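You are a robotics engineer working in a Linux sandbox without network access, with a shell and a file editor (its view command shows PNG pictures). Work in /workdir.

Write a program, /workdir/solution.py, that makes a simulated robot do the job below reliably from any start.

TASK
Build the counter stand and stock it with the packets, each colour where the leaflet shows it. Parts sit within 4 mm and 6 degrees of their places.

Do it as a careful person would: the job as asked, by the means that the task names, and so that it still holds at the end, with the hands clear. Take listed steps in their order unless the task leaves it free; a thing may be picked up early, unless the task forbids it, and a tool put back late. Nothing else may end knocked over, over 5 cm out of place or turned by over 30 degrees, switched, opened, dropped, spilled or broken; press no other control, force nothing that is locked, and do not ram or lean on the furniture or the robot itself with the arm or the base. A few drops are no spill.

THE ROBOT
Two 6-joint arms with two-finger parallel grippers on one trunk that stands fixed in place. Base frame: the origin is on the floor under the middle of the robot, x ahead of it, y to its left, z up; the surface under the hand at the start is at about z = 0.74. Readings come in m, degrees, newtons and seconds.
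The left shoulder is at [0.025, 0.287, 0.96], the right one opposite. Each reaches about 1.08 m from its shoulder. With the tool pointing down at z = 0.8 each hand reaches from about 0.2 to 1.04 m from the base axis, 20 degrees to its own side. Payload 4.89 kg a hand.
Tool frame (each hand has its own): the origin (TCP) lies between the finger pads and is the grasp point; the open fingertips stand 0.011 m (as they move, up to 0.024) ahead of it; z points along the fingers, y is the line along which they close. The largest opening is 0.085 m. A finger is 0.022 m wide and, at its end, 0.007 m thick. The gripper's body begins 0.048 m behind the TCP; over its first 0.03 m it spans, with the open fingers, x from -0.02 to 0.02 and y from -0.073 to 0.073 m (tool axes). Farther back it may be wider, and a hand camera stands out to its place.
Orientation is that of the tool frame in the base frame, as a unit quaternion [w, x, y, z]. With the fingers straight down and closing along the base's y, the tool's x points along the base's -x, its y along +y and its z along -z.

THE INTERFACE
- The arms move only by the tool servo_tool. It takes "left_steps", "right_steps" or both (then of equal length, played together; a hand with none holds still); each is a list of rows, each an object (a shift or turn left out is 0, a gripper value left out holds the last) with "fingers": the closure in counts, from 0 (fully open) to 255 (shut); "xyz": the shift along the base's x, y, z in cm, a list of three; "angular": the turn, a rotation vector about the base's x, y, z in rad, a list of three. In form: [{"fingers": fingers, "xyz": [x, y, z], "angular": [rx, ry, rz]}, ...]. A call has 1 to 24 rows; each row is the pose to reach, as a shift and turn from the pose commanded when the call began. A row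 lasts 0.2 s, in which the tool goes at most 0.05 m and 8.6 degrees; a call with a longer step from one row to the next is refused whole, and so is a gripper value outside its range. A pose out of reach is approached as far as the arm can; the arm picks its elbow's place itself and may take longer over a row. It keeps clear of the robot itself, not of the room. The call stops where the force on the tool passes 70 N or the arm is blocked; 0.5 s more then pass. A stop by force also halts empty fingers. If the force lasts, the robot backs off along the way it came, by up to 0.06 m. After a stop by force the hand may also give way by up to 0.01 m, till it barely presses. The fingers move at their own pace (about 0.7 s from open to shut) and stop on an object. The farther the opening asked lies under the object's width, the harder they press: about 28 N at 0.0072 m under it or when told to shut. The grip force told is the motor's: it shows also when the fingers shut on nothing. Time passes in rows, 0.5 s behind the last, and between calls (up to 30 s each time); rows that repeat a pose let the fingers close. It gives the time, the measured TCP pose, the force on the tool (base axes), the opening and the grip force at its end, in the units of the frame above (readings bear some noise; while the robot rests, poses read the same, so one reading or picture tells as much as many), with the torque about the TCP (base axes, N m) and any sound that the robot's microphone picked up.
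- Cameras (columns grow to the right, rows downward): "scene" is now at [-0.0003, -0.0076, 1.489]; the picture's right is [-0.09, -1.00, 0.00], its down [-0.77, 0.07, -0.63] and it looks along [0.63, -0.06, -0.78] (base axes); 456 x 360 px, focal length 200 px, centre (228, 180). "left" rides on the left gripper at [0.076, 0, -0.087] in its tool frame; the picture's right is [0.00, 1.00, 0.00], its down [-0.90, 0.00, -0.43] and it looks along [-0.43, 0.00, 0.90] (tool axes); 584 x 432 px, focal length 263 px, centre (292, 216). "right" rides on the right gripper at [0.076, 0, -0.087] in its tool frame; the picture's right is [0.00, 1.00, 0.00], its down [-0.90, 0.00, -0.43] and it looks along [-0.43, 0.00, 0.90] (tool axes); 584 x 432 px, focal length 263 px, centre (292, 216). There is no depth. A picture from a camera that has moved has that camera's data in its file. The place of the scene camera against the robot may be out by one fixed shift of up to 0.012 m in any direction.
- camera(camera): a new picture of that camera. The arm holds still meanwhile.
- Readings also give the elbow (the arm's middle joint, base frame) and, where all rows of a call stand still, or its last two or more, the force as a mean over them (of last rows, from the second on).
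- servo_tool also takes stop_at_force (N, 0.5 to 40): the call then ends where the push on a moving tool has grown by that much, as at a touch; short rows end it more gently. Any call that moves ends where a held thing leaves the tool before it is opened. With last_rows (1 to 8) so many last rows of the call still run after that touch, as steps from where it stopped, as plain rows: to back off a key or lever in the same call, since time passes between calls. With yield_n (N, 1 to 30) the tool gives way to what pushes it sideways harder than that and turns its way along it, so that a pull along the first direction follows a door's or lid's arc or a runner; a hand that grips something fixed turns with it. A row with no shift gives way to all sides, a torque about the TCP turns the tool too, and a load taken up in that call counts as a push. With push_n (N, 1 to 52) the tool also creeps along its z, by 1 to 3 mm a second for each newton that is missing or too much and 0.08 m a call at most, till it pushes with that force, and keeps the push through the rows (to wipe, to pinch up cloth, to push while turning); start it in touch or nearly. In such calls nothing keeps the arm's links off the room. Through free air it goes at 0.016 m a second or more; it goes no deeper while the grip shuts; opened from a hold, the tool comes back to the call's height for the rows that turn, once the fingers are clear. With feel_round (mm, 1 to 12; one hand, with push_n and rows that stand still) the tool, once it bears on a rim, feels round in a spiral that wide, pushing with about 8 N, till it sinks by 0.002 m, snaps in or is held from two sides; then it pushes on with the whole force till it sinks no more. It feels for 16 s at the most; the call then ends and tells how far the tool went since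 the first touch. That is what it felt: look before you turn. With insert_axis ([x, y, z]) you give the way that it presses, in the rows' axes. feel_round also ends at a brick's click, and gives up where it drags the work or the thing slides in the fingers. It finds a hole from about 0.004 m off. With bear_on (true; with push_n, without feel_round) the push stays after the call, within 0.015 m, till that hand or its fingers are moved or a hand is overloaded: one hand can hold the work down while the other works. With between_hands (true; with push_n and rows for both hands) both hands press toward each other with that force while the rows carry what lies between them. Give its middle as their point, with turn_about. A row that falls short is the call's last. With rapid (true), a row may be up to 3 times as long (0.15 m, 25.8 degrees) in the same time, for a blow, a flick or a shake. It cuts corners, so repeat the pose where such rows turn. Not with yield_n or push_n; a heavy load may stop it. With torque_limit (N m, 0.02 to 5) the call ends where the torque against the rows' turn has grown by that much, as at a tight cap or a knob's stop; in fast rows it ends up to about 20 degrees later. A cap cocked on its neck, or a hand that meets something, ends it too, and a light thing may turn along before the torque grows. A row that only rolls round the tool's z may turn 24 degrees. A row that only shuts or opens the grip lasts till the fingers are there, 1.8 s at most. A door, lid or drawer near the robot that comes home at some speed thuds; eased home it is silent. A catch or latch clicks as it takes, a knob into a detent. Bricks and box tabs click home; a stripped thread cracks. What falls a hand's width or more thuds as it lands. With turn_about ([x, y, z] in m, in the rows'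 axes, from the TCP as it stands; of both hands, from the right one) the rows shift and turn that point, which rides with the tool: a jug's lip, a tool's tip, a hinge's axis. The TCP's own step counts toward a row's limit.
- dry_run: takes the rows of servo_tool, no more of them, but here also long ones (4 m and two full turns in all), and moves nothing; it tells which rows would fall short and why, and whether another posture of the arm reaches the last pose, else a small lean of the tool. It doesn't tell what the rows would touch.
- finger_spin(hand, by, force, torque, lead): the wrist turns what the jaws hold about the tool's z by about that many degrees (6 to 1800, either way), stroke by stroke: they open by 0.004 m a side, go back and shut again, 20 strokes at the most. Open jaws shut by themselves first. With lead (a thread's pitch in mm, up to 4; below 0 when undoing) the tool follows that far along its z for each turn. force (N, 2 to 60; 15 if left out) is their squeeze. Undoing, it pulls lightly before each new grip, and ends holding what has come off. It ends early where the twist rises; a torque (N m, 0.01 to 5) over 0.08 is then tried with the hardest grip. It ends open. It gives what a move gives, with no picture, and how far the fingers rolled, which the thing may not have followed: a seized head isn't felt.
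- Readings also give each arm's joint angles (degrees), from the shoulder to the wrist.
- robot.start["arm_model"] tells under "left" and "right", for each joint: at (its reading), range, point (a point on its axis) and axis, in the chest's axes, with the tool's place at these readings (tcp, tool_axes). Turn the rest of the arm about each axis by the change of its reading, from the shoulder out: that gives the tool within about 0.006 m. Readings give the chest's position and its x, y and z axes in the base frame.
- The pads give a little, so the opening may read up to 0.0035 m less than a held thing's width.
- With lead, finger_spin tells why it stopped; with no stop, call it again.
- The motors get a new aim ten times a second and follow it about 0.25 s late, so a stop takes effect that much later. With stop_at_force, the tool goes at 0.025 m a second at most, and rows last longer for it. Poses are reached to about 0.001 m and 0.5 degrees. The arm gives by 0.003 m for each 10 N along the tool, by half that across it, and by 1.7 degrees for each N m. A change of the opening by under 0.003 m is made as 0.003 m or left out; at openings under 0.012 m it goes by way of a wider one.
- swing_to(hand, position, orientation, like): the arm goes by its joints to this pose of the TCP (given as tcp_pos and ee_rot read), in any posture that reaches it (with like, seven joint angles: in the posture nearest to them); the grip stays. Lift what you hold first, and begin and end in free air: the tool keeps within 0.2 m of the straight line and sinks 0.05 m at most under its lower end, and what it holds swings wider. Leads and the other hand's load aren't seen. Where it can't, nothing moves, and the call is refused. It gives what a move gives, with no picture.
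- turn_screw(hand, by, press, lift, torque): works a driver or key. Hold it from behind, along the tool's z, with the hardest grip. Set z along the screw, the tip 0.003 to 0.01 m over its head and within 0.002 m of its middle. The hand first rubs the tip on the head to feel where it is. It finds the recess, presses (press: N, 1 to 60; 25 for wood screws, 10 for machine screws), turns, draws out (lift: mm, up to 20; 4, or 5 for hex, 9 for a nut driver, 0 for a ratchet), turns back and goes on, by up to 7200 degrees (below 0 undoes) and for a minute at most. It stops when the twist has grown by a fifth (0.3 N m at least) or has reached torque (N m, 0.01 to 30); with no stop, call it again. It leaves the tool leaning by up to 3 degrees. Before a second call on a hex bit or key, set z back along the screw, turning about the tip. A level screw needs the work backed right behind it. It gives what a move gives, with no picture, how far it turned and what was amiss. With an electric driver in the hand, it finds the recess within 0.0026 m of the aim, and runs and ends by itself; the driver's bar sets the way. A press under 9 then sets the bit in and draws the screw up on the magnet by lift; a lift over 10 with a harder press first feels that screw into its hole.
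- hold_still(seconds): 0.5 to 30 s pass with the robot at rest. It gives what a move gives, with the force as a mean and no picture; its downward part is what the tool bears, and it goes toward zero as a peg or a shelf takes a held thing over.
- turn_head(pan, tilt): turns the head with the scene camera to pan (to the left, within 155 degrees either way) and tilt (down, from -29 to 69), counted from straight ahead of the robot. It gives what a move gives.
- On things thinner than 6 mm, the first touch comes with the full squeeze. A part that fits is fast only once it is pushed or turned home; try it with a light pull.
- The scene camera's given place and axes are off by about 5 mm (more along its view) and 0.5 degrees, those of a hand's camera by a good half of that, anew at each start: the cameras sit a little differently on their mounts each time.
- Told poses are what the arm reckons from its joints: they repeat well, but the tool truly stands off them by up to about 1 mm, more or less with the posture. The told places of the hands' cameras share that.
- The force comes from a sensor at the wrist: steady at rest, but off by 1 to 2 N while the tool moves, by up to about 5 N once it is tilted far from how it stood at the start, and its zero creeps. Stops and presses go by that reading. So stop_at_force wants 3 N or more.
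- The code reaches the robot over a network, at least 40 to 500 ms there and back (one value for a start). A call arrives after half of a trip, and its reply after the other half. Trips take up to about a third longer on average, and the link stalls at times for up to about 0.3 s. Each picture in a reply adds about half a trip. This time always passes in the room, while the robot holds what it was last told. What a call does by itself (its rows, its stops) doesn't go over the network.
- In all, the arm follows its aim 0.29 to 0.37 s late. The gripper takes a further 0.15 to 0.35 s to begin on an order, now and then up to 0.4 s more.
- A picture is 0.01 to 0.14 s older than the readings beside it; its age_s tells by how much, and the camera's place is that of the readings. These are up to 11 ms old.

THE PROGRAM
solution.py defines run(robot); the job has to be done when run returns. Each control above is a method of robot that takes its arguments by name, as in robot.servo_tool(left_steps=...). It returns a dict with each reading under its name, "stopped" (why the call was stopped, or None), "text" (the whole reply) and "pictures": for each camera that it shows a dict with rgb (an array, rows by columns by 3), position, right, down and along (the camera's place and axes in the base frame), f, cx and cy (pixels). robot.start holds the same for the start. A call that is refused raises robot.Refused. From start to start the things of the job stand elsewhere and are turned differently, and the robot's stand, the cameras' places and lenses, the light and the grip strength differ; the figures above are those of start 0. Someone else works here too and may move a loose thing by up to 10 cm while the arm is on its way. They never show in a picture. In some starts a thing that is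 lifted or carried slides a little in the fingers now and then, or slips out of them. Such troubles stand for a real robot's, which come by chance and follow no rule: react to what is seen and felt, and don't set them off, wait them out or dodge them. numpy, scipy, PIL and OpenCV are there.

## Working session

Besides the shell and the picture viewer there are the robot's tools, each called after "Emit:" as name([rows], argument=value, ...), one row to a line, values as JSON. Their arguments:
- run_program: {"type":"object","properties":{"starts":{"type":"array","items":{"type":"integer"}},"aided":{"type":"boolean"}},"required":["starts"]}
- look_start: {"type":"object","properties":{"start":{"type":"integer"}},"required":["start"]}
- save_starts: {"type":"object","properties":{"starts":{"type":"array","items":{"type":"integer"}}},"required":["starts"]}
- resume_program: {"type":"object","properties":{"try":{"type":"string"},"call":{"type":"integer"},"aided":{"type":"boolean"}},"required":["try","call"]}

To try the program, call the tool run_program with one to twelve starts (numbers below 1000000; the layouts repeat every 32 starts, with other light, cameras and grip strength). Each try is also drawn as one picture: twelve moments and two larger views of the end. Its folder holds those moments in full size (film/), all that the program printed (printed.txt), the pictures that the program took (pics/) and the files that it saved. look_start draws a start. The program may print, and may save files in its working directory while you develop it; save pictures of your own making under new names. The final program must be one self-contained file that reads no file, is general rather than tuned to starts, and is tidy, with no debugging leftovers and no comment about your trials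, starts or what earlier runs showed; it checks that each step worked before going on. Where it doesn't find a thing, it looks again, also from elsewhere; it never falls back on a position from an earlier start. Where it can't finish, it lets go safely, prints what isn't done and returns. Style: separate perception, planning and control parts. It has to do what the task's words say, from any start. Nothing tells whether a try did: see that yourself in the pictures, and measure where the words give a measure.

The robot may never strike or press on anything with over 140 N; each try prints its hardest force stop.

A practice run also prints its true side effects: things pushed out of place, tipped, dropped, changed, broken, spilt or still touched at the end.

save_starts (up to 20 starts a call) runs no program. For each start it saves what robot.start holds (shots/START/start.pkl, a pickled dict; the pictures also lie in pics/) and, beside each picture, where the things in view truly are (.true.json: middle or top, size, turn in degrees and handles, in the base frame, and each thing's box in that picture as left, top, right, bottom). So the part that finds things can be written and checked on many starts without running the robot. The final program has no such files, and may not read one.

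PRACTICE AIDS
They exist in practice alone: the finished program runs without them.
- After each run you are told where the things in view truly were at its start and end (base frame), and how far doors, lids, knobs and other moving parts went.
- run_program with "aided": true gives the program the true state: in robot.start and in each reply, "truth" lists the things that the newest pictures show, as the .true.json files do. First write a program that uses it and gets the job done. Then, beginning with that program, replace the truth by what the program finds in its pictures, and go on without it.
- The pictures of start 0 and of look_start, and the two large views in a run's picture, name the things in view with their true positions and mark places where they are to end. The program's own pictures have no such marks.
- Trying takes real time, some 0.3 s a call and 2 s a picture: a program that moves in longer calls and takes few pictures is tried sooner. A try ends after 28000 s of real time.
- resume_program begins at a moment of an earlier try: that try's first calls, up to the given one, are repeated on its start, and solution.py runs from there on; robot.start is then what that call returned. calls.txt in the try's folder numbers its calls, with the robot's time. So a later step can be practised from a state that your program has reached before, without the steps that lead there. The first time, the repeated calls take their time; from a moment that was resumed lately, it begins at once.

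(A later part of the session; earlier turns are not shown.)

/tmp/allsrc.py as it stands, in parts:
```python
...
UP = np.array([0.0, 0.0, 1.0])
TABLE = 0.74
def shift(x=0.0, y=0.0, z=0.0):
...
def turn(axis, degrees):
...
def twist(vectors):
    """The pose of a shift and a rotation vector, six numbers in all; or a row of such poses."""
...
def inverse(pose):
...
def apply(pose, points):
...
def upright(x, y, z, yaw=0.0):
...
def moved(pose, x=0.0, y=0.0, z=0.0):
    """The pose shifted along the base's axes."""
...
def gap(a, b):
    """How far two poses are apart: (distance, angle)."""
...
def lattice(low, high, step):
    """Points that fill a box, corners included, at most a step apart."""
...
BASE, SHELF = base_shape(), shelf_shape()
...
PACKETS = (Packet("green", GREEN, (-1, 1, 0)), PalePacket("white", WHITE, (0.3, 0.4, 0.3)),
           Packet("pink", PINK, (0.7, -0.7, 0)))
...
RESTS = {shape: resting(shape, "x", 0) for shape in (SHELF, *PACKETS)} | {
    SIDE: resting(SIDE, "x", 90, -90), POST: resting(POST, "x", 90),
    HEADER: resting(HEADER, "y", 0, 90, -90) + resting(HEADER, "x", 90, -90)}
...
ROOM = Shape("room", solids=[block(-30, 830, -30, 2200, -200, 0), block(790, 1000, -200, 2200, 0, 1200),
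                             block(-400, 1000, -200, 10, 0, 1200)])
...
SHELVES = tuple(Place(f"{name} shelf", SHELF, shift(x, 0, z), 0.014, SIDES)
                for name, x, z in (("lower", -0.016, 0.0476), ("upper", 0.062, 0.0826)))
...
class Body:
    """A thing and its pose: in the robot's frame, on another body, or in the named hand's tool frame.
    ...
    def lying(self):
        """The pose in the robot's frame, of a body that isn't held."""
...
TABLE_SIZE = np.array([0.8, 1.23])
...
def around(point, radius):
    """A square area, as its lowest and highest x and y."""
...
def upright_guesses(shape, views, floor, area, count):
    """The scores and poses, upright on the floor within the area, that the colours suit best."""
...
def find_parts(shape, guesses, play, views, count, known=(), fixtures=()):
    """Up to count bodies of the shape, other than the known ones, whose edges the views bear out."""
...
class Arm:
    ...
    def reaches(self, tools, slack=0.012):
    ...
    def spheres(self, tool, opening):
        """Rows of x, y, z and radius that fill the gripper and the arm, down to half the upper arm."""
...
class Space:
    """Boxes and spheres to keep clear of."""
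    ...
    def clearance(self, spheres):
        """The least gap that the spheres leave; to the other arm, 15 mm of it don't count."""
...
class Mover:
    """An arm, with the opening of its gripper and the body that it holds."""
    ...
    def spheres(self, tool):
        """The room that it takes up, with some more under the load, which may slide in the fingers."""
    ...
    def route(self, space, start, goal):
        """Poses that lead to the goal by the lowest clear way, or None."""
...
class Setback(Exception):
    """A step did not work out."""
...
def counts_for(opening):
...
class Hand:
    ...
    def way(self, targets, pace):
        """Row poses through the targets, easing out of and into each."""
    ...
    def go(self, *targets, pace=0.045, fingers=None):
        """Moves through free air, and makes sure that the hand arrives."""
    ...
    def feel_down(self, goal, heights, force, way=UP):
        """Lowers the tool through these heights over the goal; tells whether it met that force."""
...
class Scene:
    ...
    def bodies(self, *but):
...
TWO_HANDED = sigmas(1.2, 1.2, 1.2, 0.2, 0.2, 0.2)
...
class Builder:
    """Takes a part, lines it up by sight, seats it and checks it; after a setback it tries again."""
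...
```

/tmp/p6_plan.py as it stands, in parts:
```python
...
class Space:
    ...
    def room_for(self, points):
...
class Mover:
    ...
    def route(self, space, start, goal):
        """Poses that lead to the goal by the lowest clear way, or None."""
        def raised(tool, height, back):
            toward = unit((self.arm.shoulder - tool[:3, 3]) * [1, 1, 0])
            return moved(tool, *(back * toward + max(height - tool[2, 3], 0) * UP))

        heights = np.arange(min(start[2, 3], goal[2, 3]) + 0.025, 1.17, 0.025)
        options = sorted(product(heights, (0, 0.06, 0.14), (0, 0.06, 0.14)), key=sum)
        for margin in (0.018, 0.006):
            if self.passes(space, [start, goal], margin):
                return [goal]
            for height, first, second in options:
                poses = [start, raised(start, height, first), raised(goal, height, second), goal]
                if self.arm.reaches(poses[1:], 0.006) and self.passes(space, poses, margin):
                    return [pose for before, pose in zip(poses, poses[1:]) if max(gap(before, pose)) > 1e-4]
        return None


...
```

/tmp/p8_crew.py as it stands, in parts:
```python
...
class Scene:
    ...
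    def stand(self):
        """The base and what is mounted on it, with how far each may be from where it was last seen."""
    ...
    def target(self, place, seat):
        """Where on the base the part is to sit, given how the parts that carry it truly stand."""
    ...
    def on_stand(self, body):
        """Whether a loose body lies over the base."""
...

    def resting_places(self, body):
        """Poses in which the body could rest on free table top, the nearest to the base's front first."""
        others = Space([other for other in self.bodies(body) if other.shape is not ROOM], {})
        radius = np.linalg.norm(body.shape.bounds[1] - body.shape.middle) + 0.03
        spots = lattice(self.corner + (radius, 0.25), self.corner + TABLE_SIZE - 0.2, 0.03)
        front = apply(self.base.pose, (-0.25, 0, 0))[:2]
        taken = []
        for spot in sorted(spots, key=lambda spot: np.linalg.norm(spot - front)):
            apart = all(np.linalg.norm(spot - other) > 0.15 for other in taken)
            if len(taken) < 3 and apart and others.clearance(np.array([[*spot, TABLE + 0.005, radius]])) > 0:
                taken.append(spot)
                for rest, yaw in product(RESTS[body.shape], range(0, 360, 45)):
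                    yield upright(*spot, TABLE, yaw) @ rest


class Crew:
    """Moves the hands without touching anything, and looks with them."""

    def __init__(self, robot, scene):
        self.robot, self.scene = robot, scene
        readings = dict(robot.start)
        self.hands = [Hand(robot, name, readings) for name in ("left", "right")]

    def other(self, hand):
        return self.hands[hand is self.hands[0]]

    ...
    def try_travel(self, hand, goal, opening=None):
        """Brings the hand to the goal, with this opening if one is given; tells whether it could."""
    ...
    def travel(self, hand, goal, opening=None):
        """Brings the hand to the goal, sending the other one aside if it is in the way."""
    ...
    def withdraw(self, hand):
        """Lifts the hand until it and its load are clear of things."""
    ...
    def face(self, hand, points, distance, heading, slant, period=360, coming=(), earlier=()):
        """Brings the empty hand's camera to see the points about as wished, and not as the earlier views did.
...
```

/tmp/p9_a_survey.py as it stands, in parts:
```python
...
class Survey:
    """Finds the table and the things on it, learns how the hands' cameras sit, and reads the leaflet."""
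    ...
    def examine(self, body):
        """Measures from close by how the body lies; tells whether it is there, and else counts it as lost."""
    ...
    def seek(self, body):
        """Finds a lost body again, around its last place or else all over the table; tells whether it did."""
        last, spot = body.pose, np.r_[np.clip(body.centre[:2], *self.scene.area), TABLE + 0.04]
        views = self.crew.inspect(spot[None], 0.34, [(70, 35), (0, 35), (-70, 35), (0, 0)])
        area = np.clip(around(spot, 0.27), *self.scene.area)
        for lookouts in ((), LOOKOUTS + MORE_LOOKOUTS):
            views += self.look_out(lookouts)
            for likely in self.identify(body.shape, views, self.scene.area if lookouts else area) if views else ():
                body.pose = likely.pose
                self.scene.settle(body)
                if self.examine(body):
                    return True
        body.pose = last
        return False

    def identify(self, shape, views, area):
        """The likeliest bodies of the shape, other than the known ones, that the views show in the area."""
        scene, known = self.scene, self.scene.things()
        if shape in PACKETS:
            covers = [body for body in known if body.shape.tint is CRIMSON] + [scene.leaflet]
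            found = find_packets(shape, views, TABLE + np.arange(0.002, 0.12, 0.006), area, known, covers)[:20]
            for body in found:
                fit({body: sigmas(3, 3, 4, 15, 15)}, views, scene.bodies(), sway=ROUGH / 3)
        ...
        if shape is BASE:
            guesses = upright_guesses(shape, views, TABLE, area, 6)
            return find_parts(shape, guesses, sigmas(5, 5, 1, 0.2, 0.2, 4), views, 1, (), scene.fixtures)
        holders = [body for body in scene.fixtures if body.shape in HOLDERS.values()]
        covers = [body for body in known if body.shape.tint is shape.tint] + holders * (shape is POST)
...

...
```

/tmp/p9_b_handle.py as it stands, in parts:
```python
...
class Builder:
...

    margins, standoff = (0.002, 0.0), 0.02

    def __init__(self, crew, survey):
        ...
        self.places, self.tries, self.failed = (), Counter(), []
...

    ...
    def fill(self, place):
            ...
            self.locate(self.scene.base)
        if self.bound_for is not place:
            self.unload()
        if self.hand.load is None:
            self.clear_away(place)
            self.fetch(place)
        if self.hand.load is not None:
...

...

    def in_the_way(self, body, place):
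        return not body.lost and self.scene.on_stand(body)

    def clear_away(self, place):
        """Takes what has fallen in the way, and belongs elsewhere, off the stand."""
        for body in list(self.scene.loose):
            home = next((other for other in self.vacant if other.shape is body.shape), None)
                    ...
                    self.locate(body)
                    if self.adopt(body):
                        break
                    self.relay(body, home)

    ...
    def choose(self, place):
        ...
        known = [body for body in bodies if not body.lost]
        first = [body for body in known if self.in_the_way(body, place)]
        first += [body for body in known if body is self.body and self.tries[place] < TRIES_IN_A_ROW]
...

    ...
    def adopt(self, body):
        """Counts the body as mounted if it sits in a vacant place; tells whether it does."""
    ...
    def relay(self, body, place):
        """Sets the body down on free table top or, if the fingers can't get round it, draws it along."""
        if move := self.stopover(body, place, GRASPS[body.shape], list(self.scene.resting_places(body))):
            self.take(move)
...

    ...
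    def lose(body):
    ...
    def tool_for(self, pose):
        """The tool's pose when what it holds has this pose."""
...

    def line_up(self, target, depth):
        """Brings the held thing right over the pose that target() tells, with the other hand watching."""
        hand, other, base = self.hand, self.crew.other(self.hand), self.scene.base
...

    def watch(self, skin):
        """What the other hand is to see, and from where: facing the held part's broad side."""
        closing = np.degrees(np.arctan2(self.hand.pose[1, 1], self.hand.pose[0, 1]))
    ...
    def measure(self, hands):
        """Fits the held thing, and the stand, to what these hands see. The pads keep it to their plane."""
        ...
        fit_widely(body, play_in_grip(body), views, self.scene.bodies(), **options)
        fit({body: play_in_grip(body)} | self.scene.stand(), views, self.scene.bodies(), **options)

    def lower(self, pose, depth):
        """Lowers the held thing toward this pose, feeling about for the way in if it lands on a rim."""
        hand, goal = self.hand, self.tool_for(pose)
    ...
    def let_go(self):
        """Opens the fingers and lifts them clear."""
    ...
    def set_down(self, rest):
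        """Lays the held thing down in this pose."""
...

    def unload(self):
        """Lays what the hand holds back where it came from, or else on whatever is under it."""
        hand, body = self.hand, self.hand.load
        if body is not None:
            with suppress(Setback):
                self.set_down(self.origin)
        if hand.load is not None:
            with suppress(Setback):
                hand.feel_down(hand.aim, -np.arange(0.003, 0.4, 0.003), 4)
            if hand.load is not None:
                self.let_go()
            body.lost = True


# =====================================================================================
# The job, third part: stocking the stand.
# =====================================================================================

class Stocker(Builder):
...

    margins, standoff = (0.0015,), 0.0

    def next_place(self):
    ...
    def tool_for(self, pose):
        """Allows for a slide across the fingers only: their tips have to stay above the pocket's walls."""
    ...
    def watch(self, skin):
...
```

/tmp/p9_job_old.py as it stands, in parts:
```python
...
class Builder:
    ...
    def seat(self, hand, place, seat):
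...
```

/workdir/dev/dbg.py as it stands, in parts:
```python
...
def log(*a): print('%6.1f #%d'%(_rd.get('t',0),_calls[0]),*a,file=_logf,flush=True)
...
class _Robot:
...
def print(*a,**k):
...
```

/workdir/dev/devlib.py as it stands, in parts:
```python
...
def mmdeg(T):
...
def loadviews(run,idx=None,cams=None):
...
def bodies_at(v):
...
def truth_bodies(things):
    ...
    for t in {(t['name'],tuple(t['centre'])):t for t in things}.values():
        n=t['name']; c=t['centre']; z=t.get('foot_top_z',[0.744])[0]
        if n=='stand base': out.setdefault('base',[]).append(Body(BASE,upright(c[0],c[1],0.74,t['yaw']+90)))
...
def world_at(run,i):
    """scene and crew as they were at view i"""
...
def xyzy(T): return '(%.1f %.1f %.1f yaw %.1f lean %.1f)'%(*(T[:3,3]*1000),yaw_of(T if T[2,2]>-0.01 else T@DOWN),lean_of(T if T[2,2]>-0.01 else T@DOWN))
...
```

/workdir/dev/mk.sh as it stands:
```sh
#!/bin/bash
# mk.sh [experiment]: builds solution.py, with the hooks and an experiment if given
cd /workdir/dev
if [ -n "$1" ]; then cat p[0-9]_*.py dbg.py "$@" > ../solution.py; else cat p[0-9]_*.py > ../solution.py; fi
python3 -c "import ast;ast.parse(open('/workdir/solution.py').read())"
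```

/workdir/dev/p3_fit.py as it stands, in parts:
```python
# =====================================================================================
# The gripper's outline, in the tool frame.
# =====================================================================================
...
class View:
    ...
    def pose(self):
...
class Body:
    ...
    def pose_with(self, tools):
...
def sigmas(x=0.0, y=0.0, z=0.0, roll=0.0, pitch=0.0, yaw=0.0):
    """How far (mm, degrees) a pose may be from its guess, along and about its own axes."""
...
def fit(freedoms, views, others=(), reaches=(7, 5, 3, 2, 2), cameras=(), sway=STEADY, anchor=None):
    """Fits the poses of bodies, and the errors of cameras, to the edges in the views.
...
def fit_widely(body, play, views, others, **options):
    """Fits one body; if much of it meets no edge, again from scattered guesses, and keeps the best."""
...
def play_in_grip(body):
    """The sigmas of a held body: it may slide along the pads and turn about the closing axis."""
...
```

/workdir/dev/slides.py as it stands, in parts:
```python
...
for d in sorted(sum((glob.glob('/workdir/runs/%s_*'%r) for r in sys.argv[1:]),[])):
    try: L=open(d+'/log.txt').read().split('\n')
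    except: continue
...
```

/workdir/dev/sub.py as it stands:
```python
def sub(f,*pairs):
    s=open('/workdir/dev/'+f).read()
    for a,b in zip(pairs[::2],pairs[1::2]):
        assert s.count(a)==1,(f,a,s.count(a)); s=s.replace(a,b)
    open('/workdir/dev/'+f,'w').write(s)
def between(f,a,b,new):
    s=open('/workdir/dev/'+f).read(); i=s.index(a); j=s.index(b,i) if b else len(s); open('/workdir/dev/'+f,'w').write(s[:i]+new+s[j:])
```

View /workdir/dev/a.png

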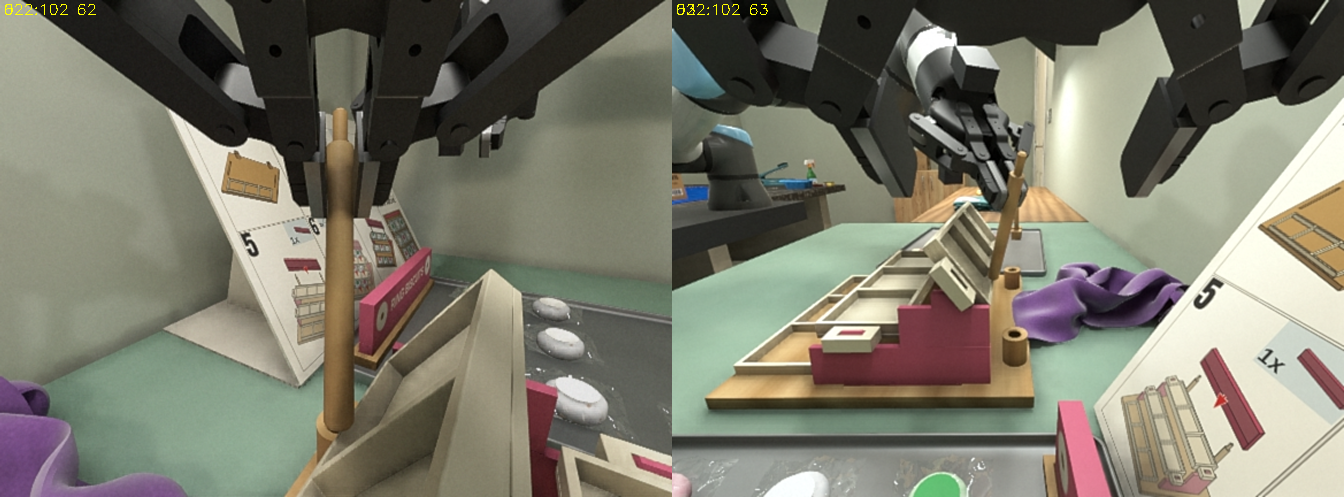

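```bash
cd /workdir/dev; cat > /tmp/t.py <<'E'
exec(open('/workdir/dev/devlib.py').read())
scene,crew,v=world_at('022:102',62)
h=crew.hands[0]; V,_=loadviews('022:102',[61]); T0=moved(V[61].q['tools']['left'],z=.0106); T1=v.q['tools']['left']
true=inverse(V[61].q['tools']['left'])@shift(.893,.278,.783)
h.readings['left_width']=.012
m=Mover(h.arm,.012,h.load); sp=Space(scene.bodies(h.load),crew.tools)
r=m.route(sp,T0,T1); print([xyzy(p) for p in r]); h.aim=T0
print('base',xyzy(scene.base.pose))
for p in h.way(r,.045): print(xyzy(p),'foot',(p@true)[:3,3]*1000,'est',(p@h.load.pose)[:3,3]*1000,'%.1f'%(sp.clearance(m.spheres(p))*1000))
E
python3 /tmp/t.py
```

```text
['(892.2 297.6 978.0 yaw -90.0 lean 45.1)', '(862.6 -230.1 978.0 yaw -60.1 lean 49.4)', '(862.6 -230.1 920.3 yaw -60.1 lean 49.4)']
base (754.3 -164.9 741.8 yaw -0.3 lean 0.2)
(892.2 297.6 925.7 yaw -90.0 lean 45.1) foot [893.   278.   816.33] est [892.48 282.9  816.63] 35.5
(892.2 297.6 955.3 yaw -90.0 lean 45.1) foot [893.   278.   845.87] est [892.48 282.9  846.18] 65.1
(892.2 297.6 978.0 yaw -90.0 lean 45.1) foot [893.  278.  868.6] est [892.48 282.9  868.91] 87.8
(890.6 269.9 978.0 yaw -88.5 lean 45.3) foot [892.06 249.94 868.68] est [891.4  254.82 868.97] 87.9
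(889.0 241.0 978.0 yaw -86.8 lean 45.5) foot [891.09 220.57 868.76] est [890.29 225.44 869.03] 88.1
(887.3 209.6 978.0 yaw -85.1 lean 45.8) foot [890.05 188.83 868.86] est [889.1  193.66 869.1 ] 92.3
(885.3 175.3 978.0 yaw -83.2 lean 46.1) foot [888.92 154.03 868.96] est [887.81 158.83 869.18] 96.0
(883.2 137.7 978.0 yaw -81.1 lean 46.4) foot [887.7  116.04 869.08] est [886.42 120.8  869.27] 91.6
(881.0 97.4 978.0 yaw -78.8 lean 46.7) foot [886.41  75.3  869.21] est [884.94  80.   869.37] 86.5
(878.6 55.2 978.0 yaw -76.4 lean 47.1) foot [885.08  32.69 869.35] est [883.42  37.34 869.48] 80.6
(876.2 12.3 978.0 yaw -74.0 lean 47.4) foot [883.75 -10.53 869.49] est [881.89  -5.96 869.6 ] 50.3
(873.8 -29.9 978.0 yaw -71.6 lean 47.8) foot [882.44 -53.04 869.64] est [880.4  -48.56 869.72] 27.7
(871.6 -70.2 978.0 yaw -69.3 lean 48.1) foot [881.21 -93.62 869.78] est [878.99 -89.22 869.83] 23.9
(869.5 -107.8 978.0 yaw -67.1 lean 48.4) foot [ 880.07 -131.38  869.91] est [ 877.69 -127.06  869.94] 23.0
(867.5 -142.1 978.0 yaw -65.2 lean 48.7) foot [ 879.03 -165.91  870.04] est [ 876.51 -161.67  870.04] 22.1
(865.8 -173.5 978.0 yaw -63.4 lean 48.9) foot [ 878.09 -197.36  870.15] est [ 875.43 -193.2   870.13] 21.4
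(864.2 -202.4 978.0 yaw -61.7 lean 49.1) foot [ 877.22 -226.4   870.26] est [ 874.45 -222.32  870.22] 20.8
(862.6 -230.1 978.0 yaw -60.1 lean 49.4) foot [ 876.4  -254.12  870.36] est [ 873.51 -250.12  870.31] 19.2
(862.6 -230.1 949.2 yaw -60.1 lean 49.4) foot [ 876.4  -254.12  841.51] est [ 873.51 -250.12  841.46] 13.6
(862.6 -230.1 920.3 yaw -60.1 lean 49.4) foot [ 876.4  -254.12  812.66] est [ 873.51 -250.12  812.61] 13.6
```

```bash
cd /workdir/dev; python3 slides.py 012 013 014 015 016 017 018 019 020 021 | grep "(" | sed 's/|5[0-9]//g; s/|6[0-9]//g' | cut -c1-200; ls /workdir/runs | wc -l
```

```text
018_start74 |6|6|4|74|12|12(3,1°)|14
018_start75 |6(4,4°)|6|4|74|12|12|14(3,0°)
018_start76 |20|6|4|4|12|12|14(6,0°)
018_start77 |75|6|4(9,3°)|4|12|12|14(14,0°)(11,0°)(7,0°)(5,0°)(5,0°)(4,0°)
018_start79 |6(5,1°)|6|4|4|12|12|14(3,0°)(14,0°)(4,0°)(9,0°)(3,0°)
018_start80 |6|6|4|74|12|12|14(3,0°)(4,0°)(3,0°)
018_start81 |6(5,1°)(4,14°)(5,12°)|6|4|74|12|12|14(7,0°)(4,0°)(7,0°)SLIP
020_start72 |6|6(3,1°)|4|74|12|12|14|14(4,1°)
020_start75 |6(8,2°)|6|4|74(6,0°)|12|12SLIP|12
020_start92 |75|6(6,3°)|4|74|12|12|14
21_start100 |6|6DSLIP|75(1,3°)|4DSLIP|6(10,16°)(4,3°)(4,3°)
021_start75 |6D(34,4°)(4,4°)|6DSLIP|75(5,4°)|4|74|12|12|14DSLIP(5,0°)DSLIP
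021_start82 |6SLIP|6DSLIP|0|75|75(3,5°)DSLIP|20|4|74|12|12|14DSLIPDSLIP
021_start85 |75|6(5,3°)|4DSLIP|74|74DSLIP|74|12SLIP|12|12|14DSLIPDSLIP
021_start97 |6|6(26,1°)DSLIP|75(1,3°)|4|74|12
021_start98 |75(9,3°)(4,2°)(4,2°)|6|4|74|12DSLIP|0|12|0|0|0|0|0|0|0|0|0
021_start99 |6(28,0°)|6|4SLIP|4|74DSLIP|74|12DSLIP|12|0|0|0|0|0|0|0
57
```

```bash
cd /workdir/dev; cat > /tmp/s.py <<'E'
exec(open('/workdir/dev/sub.py').read())
between('p3_fit.py','def fit_widely','def play_in_grip','''def fit_widely(body, play, views, others, **options):
    """Fits one body; if much of it meets no edge, again from scattered guesses, and keeps the best.

    The guesses for a held body are slid along the pads and swung about the grasp point.
    """
    def outcome(pose):
        body.pose = pose
        fit({body: play}, views, others, **options)
        return body.merit, body.pose, body.seen, body.matched

    start, scatter = body.pose, np.random.default_rng(0).normal(size=(40, 6))
    best = outcome(start)
    if body.seen > 20 and body.matched < 0.8:
        swings = body.holder is not None and body.shape not in PACKETS
        guesses = twist(sigmas(10, 0, 10, 0, 15) * scatter) @ start if swings else start @ twist(2 * play * scatter)
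        rival = max(map(outcome, guesses), key=lambda result: result[0])
        if rival[0] > best[0] + 0.12 * best[2]:
            best = rival
    _, body.pose, body.seen, body.matched = best


''')
E
python3 /tmp/s.py; cat > /tmp/t.py <<'E'
exec(open('/workdir/dev/devlib.py').read())
import re
def test(run,idx,grasp_tool=None):
    V,_=loadviews(run,idx); views=[V[i] for i in idx]; B=bodies_at(views[0]); b=next(x for x in B if x.holder); p=b.pose
    opt=dict(reaches=(9,7,5,3,2,2),sway=TWO_HANDED,anchor=views[0]); t=time.time()
    fit_widely(b,play_in_grip(b),views,B,**opt); a=(b.seen,round(b.matched,2)); fit({b:play_in_grip(b)},views,B,**opt)
    T=b.pose_with(views[0].tools); c=apply(T,b.shape.middle)
    tr=views[0].truth; tr=(tr['things'] if isinstance(tr,dict) else tr) or []; tr2=views[-1].truth; tr=tr+((tr2['things'] if isinstance(tr2,dict) else tr2) or [])
    n=min(tr,key=lambda t:np.linalg.norm(np.array(t['centre'])-c)) if tr else None
    z=apply(T,b.shape.skin)[:,2]
    print(run,idx,b.shape.name,'tool frame',mmdeg(b.pose@inverse(p)).round(1),a,round(b.matched,2),'%.1fs'%(time.time()-t),n and ((c-n['centre'])*1000).round(0),n and (np.r_[z.min(),z.max()]-n['foot_top_z'])*1000)
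for d in sorted(glob.glob('/workdir/runs/02[012]_*')):
    run=d[-len(d.split('/')[-1]):].replace('_start',':')
    for l in open(d+'/log.txt'):
        m=re.search(r'wide \[([\d, ]+)\] \S+ (\w+) (left|right) \(.* by \[([^\]]*)\] seen (\d+) m ([\d.]+)',l)
        if m:
            v=np.array(m[4].split(),float)
            if np.linalg.norm(v[:3])>7 or np.linalg.norm(v[3:])>5: print('   was',v,m[6]); test(run,eval('['+m[1]+']'))
E
python3 /tmp/t.py
```

```text
   was [-0.98 -0.48 -7.44 -0.15  1.91  0.  ] 0.90
020:75 [15, 16] side tool frame [ 0.1 -0.2  8.4  0.1  1.9 -0.1] (249, np.float64(0.85)) 0.86 0.1s [-0.  1. -3.] [-1.76 -6.12]
   was [ 8.36  1.99 -4.05  0.75 16.42  1.27] 0.80
021:100 [58] side tool frame [ 1.  -0.1 11.1  0.2 21.7  0.4] (84, np.float64(0.75)) 0.73 1.1s [-6. -1. -5.] [-19.7  -18.69]
   was [ -5.59   0.26 -33.09   0.23   3.93   0.04] 0.86
021:75 [15] side tool frame [ 3.6 -0.1 37.7  0.2  3.7  0. ] (106, np.float64(0.87)) 0.86 1.3s [2. 0. 2.] [-1.04  0.2 ]
   was [ 0.16  3.03 -0.06  5.21  0.55 -0.47] 0.88
021:82 [50] side tool frame [-3.2  0.9  1.4  0.8  5.4  0.1] (160, np.float64(0.91)) 0.91 0.1s [ 0.  0. -1.] [-0.3  -0.06]
   was [  1.89  -0.31 -26.43   0.38  -1.4   -0.07] 0.87
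021:97 [24] side tool frame [ 0.4 -0.7 25.9 -0.3 -2.6  0. ] (92, np.float64(0.91)) 0.85 1.2s [0. 0. 5.] [2.88 7.14]
   was [ 2.44 -1.7  -8.09 -2.15 -1.81 -1.11] 0.94
021:98 [14] side tool frame [ 5.  -0.4  3.4  2.   2.6 -1.1] (142, np.float64(0.94)) 0.93 0.1s [-1.  0. -0.] [ 1.12 -1.81]
   was [ -7.39  -0.14 -26.71   0.22  -0.1   -0.21] 0.85
021:99 [15, 16] side tool frame [12.6 -0.3 27.  -0.1 -0.1  0.3] (267, np.float64(0.86)) 0.86 0.1s [ 1. -1.  0.] [-0.54 -0.39]
   was [ 1.41 29.98 -1.42 10.23 -0.81 -1.22] 0.70
022:102 [62, 63] post tool frame [ 2.3  0.1  1.5 -0.3 26.1  0.5] (109, np.float64(0.92)) 0.91 1.8s [ -3.   5. -14.] [-12.54 -15.82]
   was [ 0.54  8.73 -0.09 10.55 -0.13 -0.  ] 0.89
022:102 [64, 65] post tool frame [-6.   0.4 10.1  0.  12.1 -0.6] (104, np.float64(0.89)) 0.9 0.1s [ -1.   1. -10.] [ -8.49 -10.41]
   was [-1.07 24.55  2.12  6.22  0.99  1.38] 0.69
022:102 [72] post tool frame [-8.7 -0.1 -3.1 -0.1 25.7  0.2] (63, np.float64(0.98)) 0.98 1.0s [-0. -0. -3.] [-2.31 -3.  ]
   was [ 0.49 23.38 -0.03 20.7  -0.29 -0.  ] 0.78
022:102 [73, 74] post tool frame [-6.  -0.7 12.9 -0.3 21.3  1.2] (125, np.float64(0.75)) 0.81 2.0s [-2.  3. -8.] [-7.56 -9.25]
   was [-1.1  20.64 -1.49 -0.17  1.13  1.17] 0.70
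022:102 [83] post tool frame [-8.7 -0.1 -3.  -0.1 25.6  0.2] (63, np.float64(0.95)) 0.95 1.0s [-0. -0. -3.] [-2.59 -3.28]
   was [ 1.    7.24 -4.41 -7.18 -0.55  1.24] 0.75
022:102 [84] post tool frame [-8.7  0.  -2.5 -0.1 26.1  0.1] (63, np.float64(0.97)) 0.97 1.0s [-3. -1. -0.] [-1.85 -1.45]
   was [ 0.24 40.97  5.17 34.09 -0.01 -0.35] 0.76
022:102 [85, 86] post tool frame [-18.2   0.5  22.5   0.2  35.3  -0.7] (140, np.float64(0.91)) 0.92 1.9s [ 0.  3. -5.] [-3.97 -7.01]
```

```bash
cd /workdir/dev; cat > /tmp/s.py <<'E'
exec(open('/workdir/dev/sub.py').read())
f='p9_b_handle.py'
sub(f,'''    margins, standoff = (0.002, 0.0), 0.02
''','''    margins = (0.002, 0.0)
''','''    margins, standoff = (0.0015,), 0.0
''','''    margins = (0.0015,)
''','''        if self.bound_for is not place:
            self.unload()
        if self.hand.load is None:
            self.clear_away(place)
''','''        if not self.grip_serves(place):
            self.unload()
            self.clear_away(place)
''','''    def in_the_way(self, body, place):
        return not body.lost and self.scene.on_stand(body)

    def clear_away(self, place):
        """Takes what has fallen in the way, and belongs elsewhere, off the stand."""
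''','''    def grip_serves(self, place):
        """Whether the hand holds a thing for the place in a grip that suits one of its seats; chooses that seat."""
        if self.hand.load is None or self.bound_for is not place:
            return False
        seats = sorted(self.seats(place), key=lambda seat: gap(seat, self.seat)[1])
        self.seat = next((seat for seat in seats if self.can_set(self.scene.base.pose @ seat)), None)
        return self.seat is not None

    def in_the_way(self, body, place):
        """Whether the part lies on the stand, or might lie anywhere."""
        return body.lost or self.scene.on_stand(body)

    def clear_away(self, place):
        """Takes what has fallen in the way, and belongs elsewhere, off the stand."""
''','''                    if self.adopt(body):
                        break
''','''                    if self.adopt(body) or not self.in_the_way(body, place):
                        break
''','''first = [body for body in known if self.in_the_way(body, place)]''','''first = [body for body in bodies if self.in_the_way(body, place)]''')
between(f,'    def line_up(self, target, depth):\n        """Brings','    def watch(self, skin):\n        """What','''    def can_set(self, pose):
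        """Whether the hand, as it now grips, has the reach and the room to set what it holds in this pose."""
        hand, tool = self.hand, self.tool_for(pose)
        space = Space(self.scene.bodies(hand.load), self.crew.tools)
        reached = hand.arm.reaches([tool, moved(tool, z=0.04)], 0.003)
        return reached and space.clearance(hand.arm.spheres(tool, hand.opening)) > -0.005

    def goal_for(self, pose):
        if not self.can_set(pose):
            raise Setback(f"the {self.hand.load.shape.name} has slid too far in the fingers")
        return self.tool_for(pose)

    def halting_height(self, goal, hover):
        """How far over the goal the held part would still be clear if it had slid in the fingers on its way."""
        hand, space = self.hand, Space(self.scene.bodies(self.hand.load), self.crew.tools)
        skin = apply(goal @ hand.load.pose, hand.load.shape.skin)
        heights = [z for z in np.arange(hover, 0.13, 0.01) if hand.arm.reaches(moved(goal, z=z), 0.008)] or [hover]
        return next((z for z in heights if space.room_for(skin + z * UP) > 0.04), heights[-1])

    def line_up(self, target, depth):
        """Brings the held thing right over the pose that target() tells, with the other hand watching."""
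        hand, other, base = self.hand, self.crew.other(self.hand), self.scene.base
        body, hover = hand.load, depth + 0.009
        body.pose = self.grip
        self.measure([hand])
        self.crew.withdraw(hand)
        goal = self.goal_for(target())
        height = self.halting_height(goal, hover)
        self.crew.travel(hand, moved(goal, z=max(height, hover + 0.011)))
        hand.go(moved(goal, z=height), pace=0.01)
        watching = self.crew.face(other, *self.watch(apply(moved(target(), z=hover), body.shape.skin)),
                                  coming=[goal, moved(goal, z=0.09)])
        for _ in range(6):
            self.measure([hand, other] if watching else [hand])
            if base.seen > 200 and base.matched < 0.4:
                self.lose(base)
            goal = self.goal_for(target())
            distance, angle = gap(hand.pose @ body.pose, moved(goal, z=hover) @ body.pose)
            hand.go(*(moved(goal, z=z) for z in sorted({height, hover}, reverse=True)), pace=0.008)
            height = hover
            if distance < 0.002 and angle < 1:
                return

''')
sub(f,'''        fit({body: play_in_grip(body)} | self.scene.stand(), views, self.scene.bodies(), **options)
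''','''        fit({body: play_in_grip(body)} | self.scene.stand(), views, self.scene.bodies(), **options)
        if len(views) > 1 and body.matched > 0.75:
            self.grip = body.pose
''')
between(f,'    def unload(self):','\n\n# ====','''    def unload(self):
        """Lays what the hand holds back where it came from, or else lowers it as it is onto free table top."""
        hand, body = self.hand, self.hand.load
        if body is not None:
            with suppress(Setback):
                self.set_down(self.origin)
        if hand.load is not None:
            with suppress(Setback):
                self.crew.withdraw(hand)
                middle = apply(hand.aim @ body.pose, body.shape.middle)
                for spot in self.scene.free_spots(body):
                    if self.crew.try_travel(hand, moved(hand.aim, *np.r_[spot, TABLE + 0.13] - middle)):
                        break
                hand.feel_down(hand.aim, -np.arange(0.003, 0.4, 0.003), 4)
            if hand.load is not None:
                self.let_go()
            body.lost = True
''')
sub(f,'''    def line_up(self, target, depth):
        super()''','''    def halting_height(self, goal, hover):
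        return hover

    def line_up(self, target, depth):
        super()''')
between('p8_crew.py','    def resting_places','\n\nclass Crew','''    def free_spots(self, body):
        """A few spots of table top with room for the body, the nearest to the base's front first."""
        others = Space([other for other in self.bodies(body) if other.shape is not ROOM], {})
        radius = np.linalg.norm(body.shape.bounds[1] - body.shape.middle) + 0.03
        spots = lattice(self.corner + (radius, 0.25), self.corner + TABLE_SIZE - 0.2, 0.03)
        front = apply(self.base.pose, (-0.25, 0, 0))[:2]
        taken = []
        for spot in sorted(spots, key=lambda spot: np.linalg.norm(spot - front)):
            apart = all(np.linalg.norm(spot - other) > 0.15 for other in taken)
            if len(taken) < 3 and apart and others.clearance(np.array([[*spot, TABLE + 0.005, radius]])) > 0:
                taken.append(spot)
        return taken

    def resting_places(self, body):
        """Poses in which the body could rest on free table top."""
        return [upright(*spot, TABLE, yaw) @ rest
                for spot, rest, yaw in product(self.free_spots(body), RESTS[body.shape], range(0, 360, 45))]
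''')
sub(f,'list(self.scene.resting_places(body))','self.scene.resting_places(body)')
sub('p6_plan.py','for margin in (0.018, 0.006):','for margin in (0.035, 0.018, 0.006)[self.load is None:]:')
sub('p9_a_survey.py','''            guesses = upright_guesses(shape, views, TABLE, area, 6)
            return find_parts(shape, guesses, sigmas(5, 5, 1, 0.2, 0.2, 4), views, 1, (), scene.fixtures)
''','''            guesses = upright_guesses(shape, views, TABLE, area, 16)
            return [Body(shape, pose) for _, pose in guesses if gap(pose, scene.base.pose)[1] < 40][:3]
''')
E
python3 /tmp/s.py; cat > /tmp/t.py <<'E'
exec(open('/workdir/dev/devlib.py').read())
import re
for run in ('022:101','022:102','022:103','021:82','021:85','020:92'):
    L=open('/workdir/runs/%s_start%s/log.txt'%tuple(run.split(':'))).read()
    for m in list(re.finditer(r'CHECK_STAND.*?fit \[([\d, ]+)\]',L,re.S))[:3]:
        idx=eval('['+m[1]+']')
        if not isinstance(idx,list): continue
        V,_=loadviews(run,idx); B=bodies_at(V[idx[0]]); base=B[0]
        G=upright_guesses(BASE,list(V.values()),TABLE,around(base.centre,.27),16)
        print(run,idx,sum(b.place is not None for b in B),[(round(float(s),2),mmdeg(inverse(base.pose)@p)[[0,1,5]].round().tolist()) for s,p in G if gap(p,base.pose)[1]<40][:3])
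E
python3 /tmp/t.py
```

```text
022:102 [89, 90] 4 [(0.31, [-18.0, -7.0, -26.0]), (0.31, [-17.0, -39.0, -26.0]), (0.3, [7.0, -14.0, -2.0])]
022:102 [101, 102, 103, 104] 4 [(0.34, [-18.0, -11.0, -26.0]), (0.32, [-12.0, -46.0, -30.0]), (0.3, [-52.0, -56.0, -30.0])]
022:102 [116, 117, 118, 119] 4 [(0.33, [-18.0, -11.0, -26.0]), (0.31, [-12.0, -46.0, -30.0]), (0.3, [-19.0, 25.0, -14.0])]Traceback (most recent call last):
  File "/tmp/t.py", line 8, in <module>
    V,_=loadviews(run,idx); B=bodies_at(V[idx[0]]); base=B[0]
                              ~~~~~~~~~^^^^^^^^^^^
  File "<string>", line 82, in bodies_at
IndexError: list index out of range
```

```bash
cd /workdir/dev; cat > /tmp/t.py <<'E'
exec(open('/workdir/dev/devlib.py').read())
import re
for run in ('022:102','021:82','021:85','020:92','020:75','020:72'):
    L=open('/workdir/runs/%s_start%s/log.txt'%tuple(run.split(':'))).read()
    for m in list(re.finditer(r'CHECK_STAND.*?fit \[([\d, ]+)\]',L,re.S))[-2:]:
        idx=eval('['+m[1]+']')
        V,_=loadviews(run,idx); B=bodies_at(V[idx[0]]); 
        if not B: continue
        base=B[0]; sh=[b for b in B if b.place and b.shape is SHELF]
        if not sh: continue
        mk=sh[-1]
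        G=upright_guesses(SHELF,list(V.values()),mk.lying[2,3],around(base.centre,.27),8)
        P=[(s,p@turn('z',a)@inverse(mk.pose)) for s,p in G for a in (0,180)]
        print(run,idx,sum(b.place is not None for b in B),[(round(float(s),2),mmdeg(inverse(base.pose)@p)[[0,1,5]].round().tolist()) for s,p in P if gap(p,base.pose)[1]<40][:3])
E
python3 /tmp/t.py
```

```text
022:102 [101, 102, 103, 104] 4 [(0.56, [-2.0, 2.0, 2.0]), (0.47, [-35.0, 47.0, -34.0]), (0.43, [-90.0, 8.0, -2.0])]
022:102 [116, 117, 118, 119] 4 [(0.54, [-2.0, 6.0, 2.0]), (0.48, [-39.0, 46.0, -34.0]), (0.45, [-97.0, -13.0, 2.0])]
021:82 [306, 307, 308, 309] 12 [(0.59, [3.0, -6.0, 4.0]), (0.5, [-39.0, 52.0, -32.0]), (0.47, [-93.0, -13.0, -0.0])]
021:82 [347, 348, 349, 350] 16 [(0.52, [-1.0, -2.0, 4.0]), (0.44, [-93.0, 2.0, 0.0]), (0.42, [93.0, -246.0, 12.0])]
021:85 [557, 558, 559, 560] 12 [(0.74, [-1.0, -2.0, 4.0]), (0.52, [-35.0, -47.0, 32.0]), (0.49, [-93.0, 2.0, -0.0])]
021:85 [561, 562, 563, 564] 12 [(0.73, [-1.0, -2.0, 4.0]), (0.5, [-35.0, -47.0, 32.0]), (0.49, [-93.0, 10.0, -0.0])]
020:92 [162, 163, 164, 165] 16 [(0.52, [-1.0, 6.0, -4.0]), (0.46, [-93.0, 1.0, 0.0]), (0.41, [7.0, 62.0, -4.0])]
020:75 [69, 70, 71, 72] 5 [(0.76, [-4.0, 2.0, -0.0]), (0.75, [-0.0, -18.0, -0.0]), (0.65, [-92.0, -1.0, -0.0])]
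020:72 [170, 171, 172, 173] 16 [(0.52, [3.0, 3.0, -0.0]), (0.47, [-93.0, -5.0, -0.0]), (0.42, [92.0, -237.0, 8.0])]
```

```bash
cd /workdir/dev; cat > /tmp/s.py <<'E'
exec(open('/workdir/dev/sub.py').read())
sub('p9_a_survey.py','''            guesses = upright_guesses(shape, views, TABLE, area, 16)
            return [Body(shape, pose) for _, pose in guesses if gap(pose, scene.base.pose)[1] < 40][:3]
''','''            top = next((scene.mounted[place] for place in SHELVES[::-1] if place in scene.mounted), scene.base)
            guesses = upright_guesses(top.shape, views, top.lying[2, 3], area, 8)
            poses = [pose @ turn("z", yaw) @ inverse(top.lying) @ scene.base.pose
                     for (_, pose), yaw in product(guesses, (0, 180))]
            return [Body(shape, pose) for pose in poses if gap(pose, scene.base.pose)[1] < 40][:3]
''','''                if self.examine(body):
                    return True
        body.pose = last
        return False''','''                if self.examine(body):
                    return True
            body.pose = last
        return False''')
E
python3 /tmp/s.py
cat > e_post.py <<'E'

import random as _random
_D=dict(armed=False,rng=None,todo=None)
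_lu=Builder.line_up
def _lu2(self,target,depth):
    if _D['rng'] is None:
        r=_D['rng']=_random.Random(str(self.crew.robot.start['left_tcp_pos'])+str(self.crew.robot.start['pictures']['scene']['rgb'].sum()))
        _D['todo']={4,5}
    k=len(self.scene.mounted)
    if k in _D['todo']: _D['todo'].discard(k); _D['armed']=self.hand
    try: return _lu(self,target,depth)
    finally: _D['armed']=False
Builder.line_up=_lu2
def _servo(s,**kw):
    h=_D['armed']; key=h and h.name+'_steps'
    _calls[0]+=1
    if h and key in kw and len(kw[key])>7:
        _D['armed']=False; rows=kw[key]; k=_D['rng'].randrange(len(rows)//3,len(rows)-2)
        rows=[dict(r,**({'fingers':counts_for(h.opening+.02)} if i>=k else {})) for i,r in enumerate(rows[:k+4])]
        s.r.servo_tool(**{key:rows}); _calls[0]+=1
        s.last=s.r.servo_tool(**{key:[{'fingers':255 if h.load.shape not in PACKETS else 99}]}); s.last['stopped']='dropped on purpose'
        log('DROP',h.load.shape.name)
    else: s.last=s.r.servo_tool(**kw)
    _rd['t']=s.last['t']
    return s.last
_Robot.servo_tool=_servo
def _enough(self): raise Setback('enough')
Survey.read_leaflet=_enough
E
./mk.sh e_post.py
```

```text
(no output)
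```

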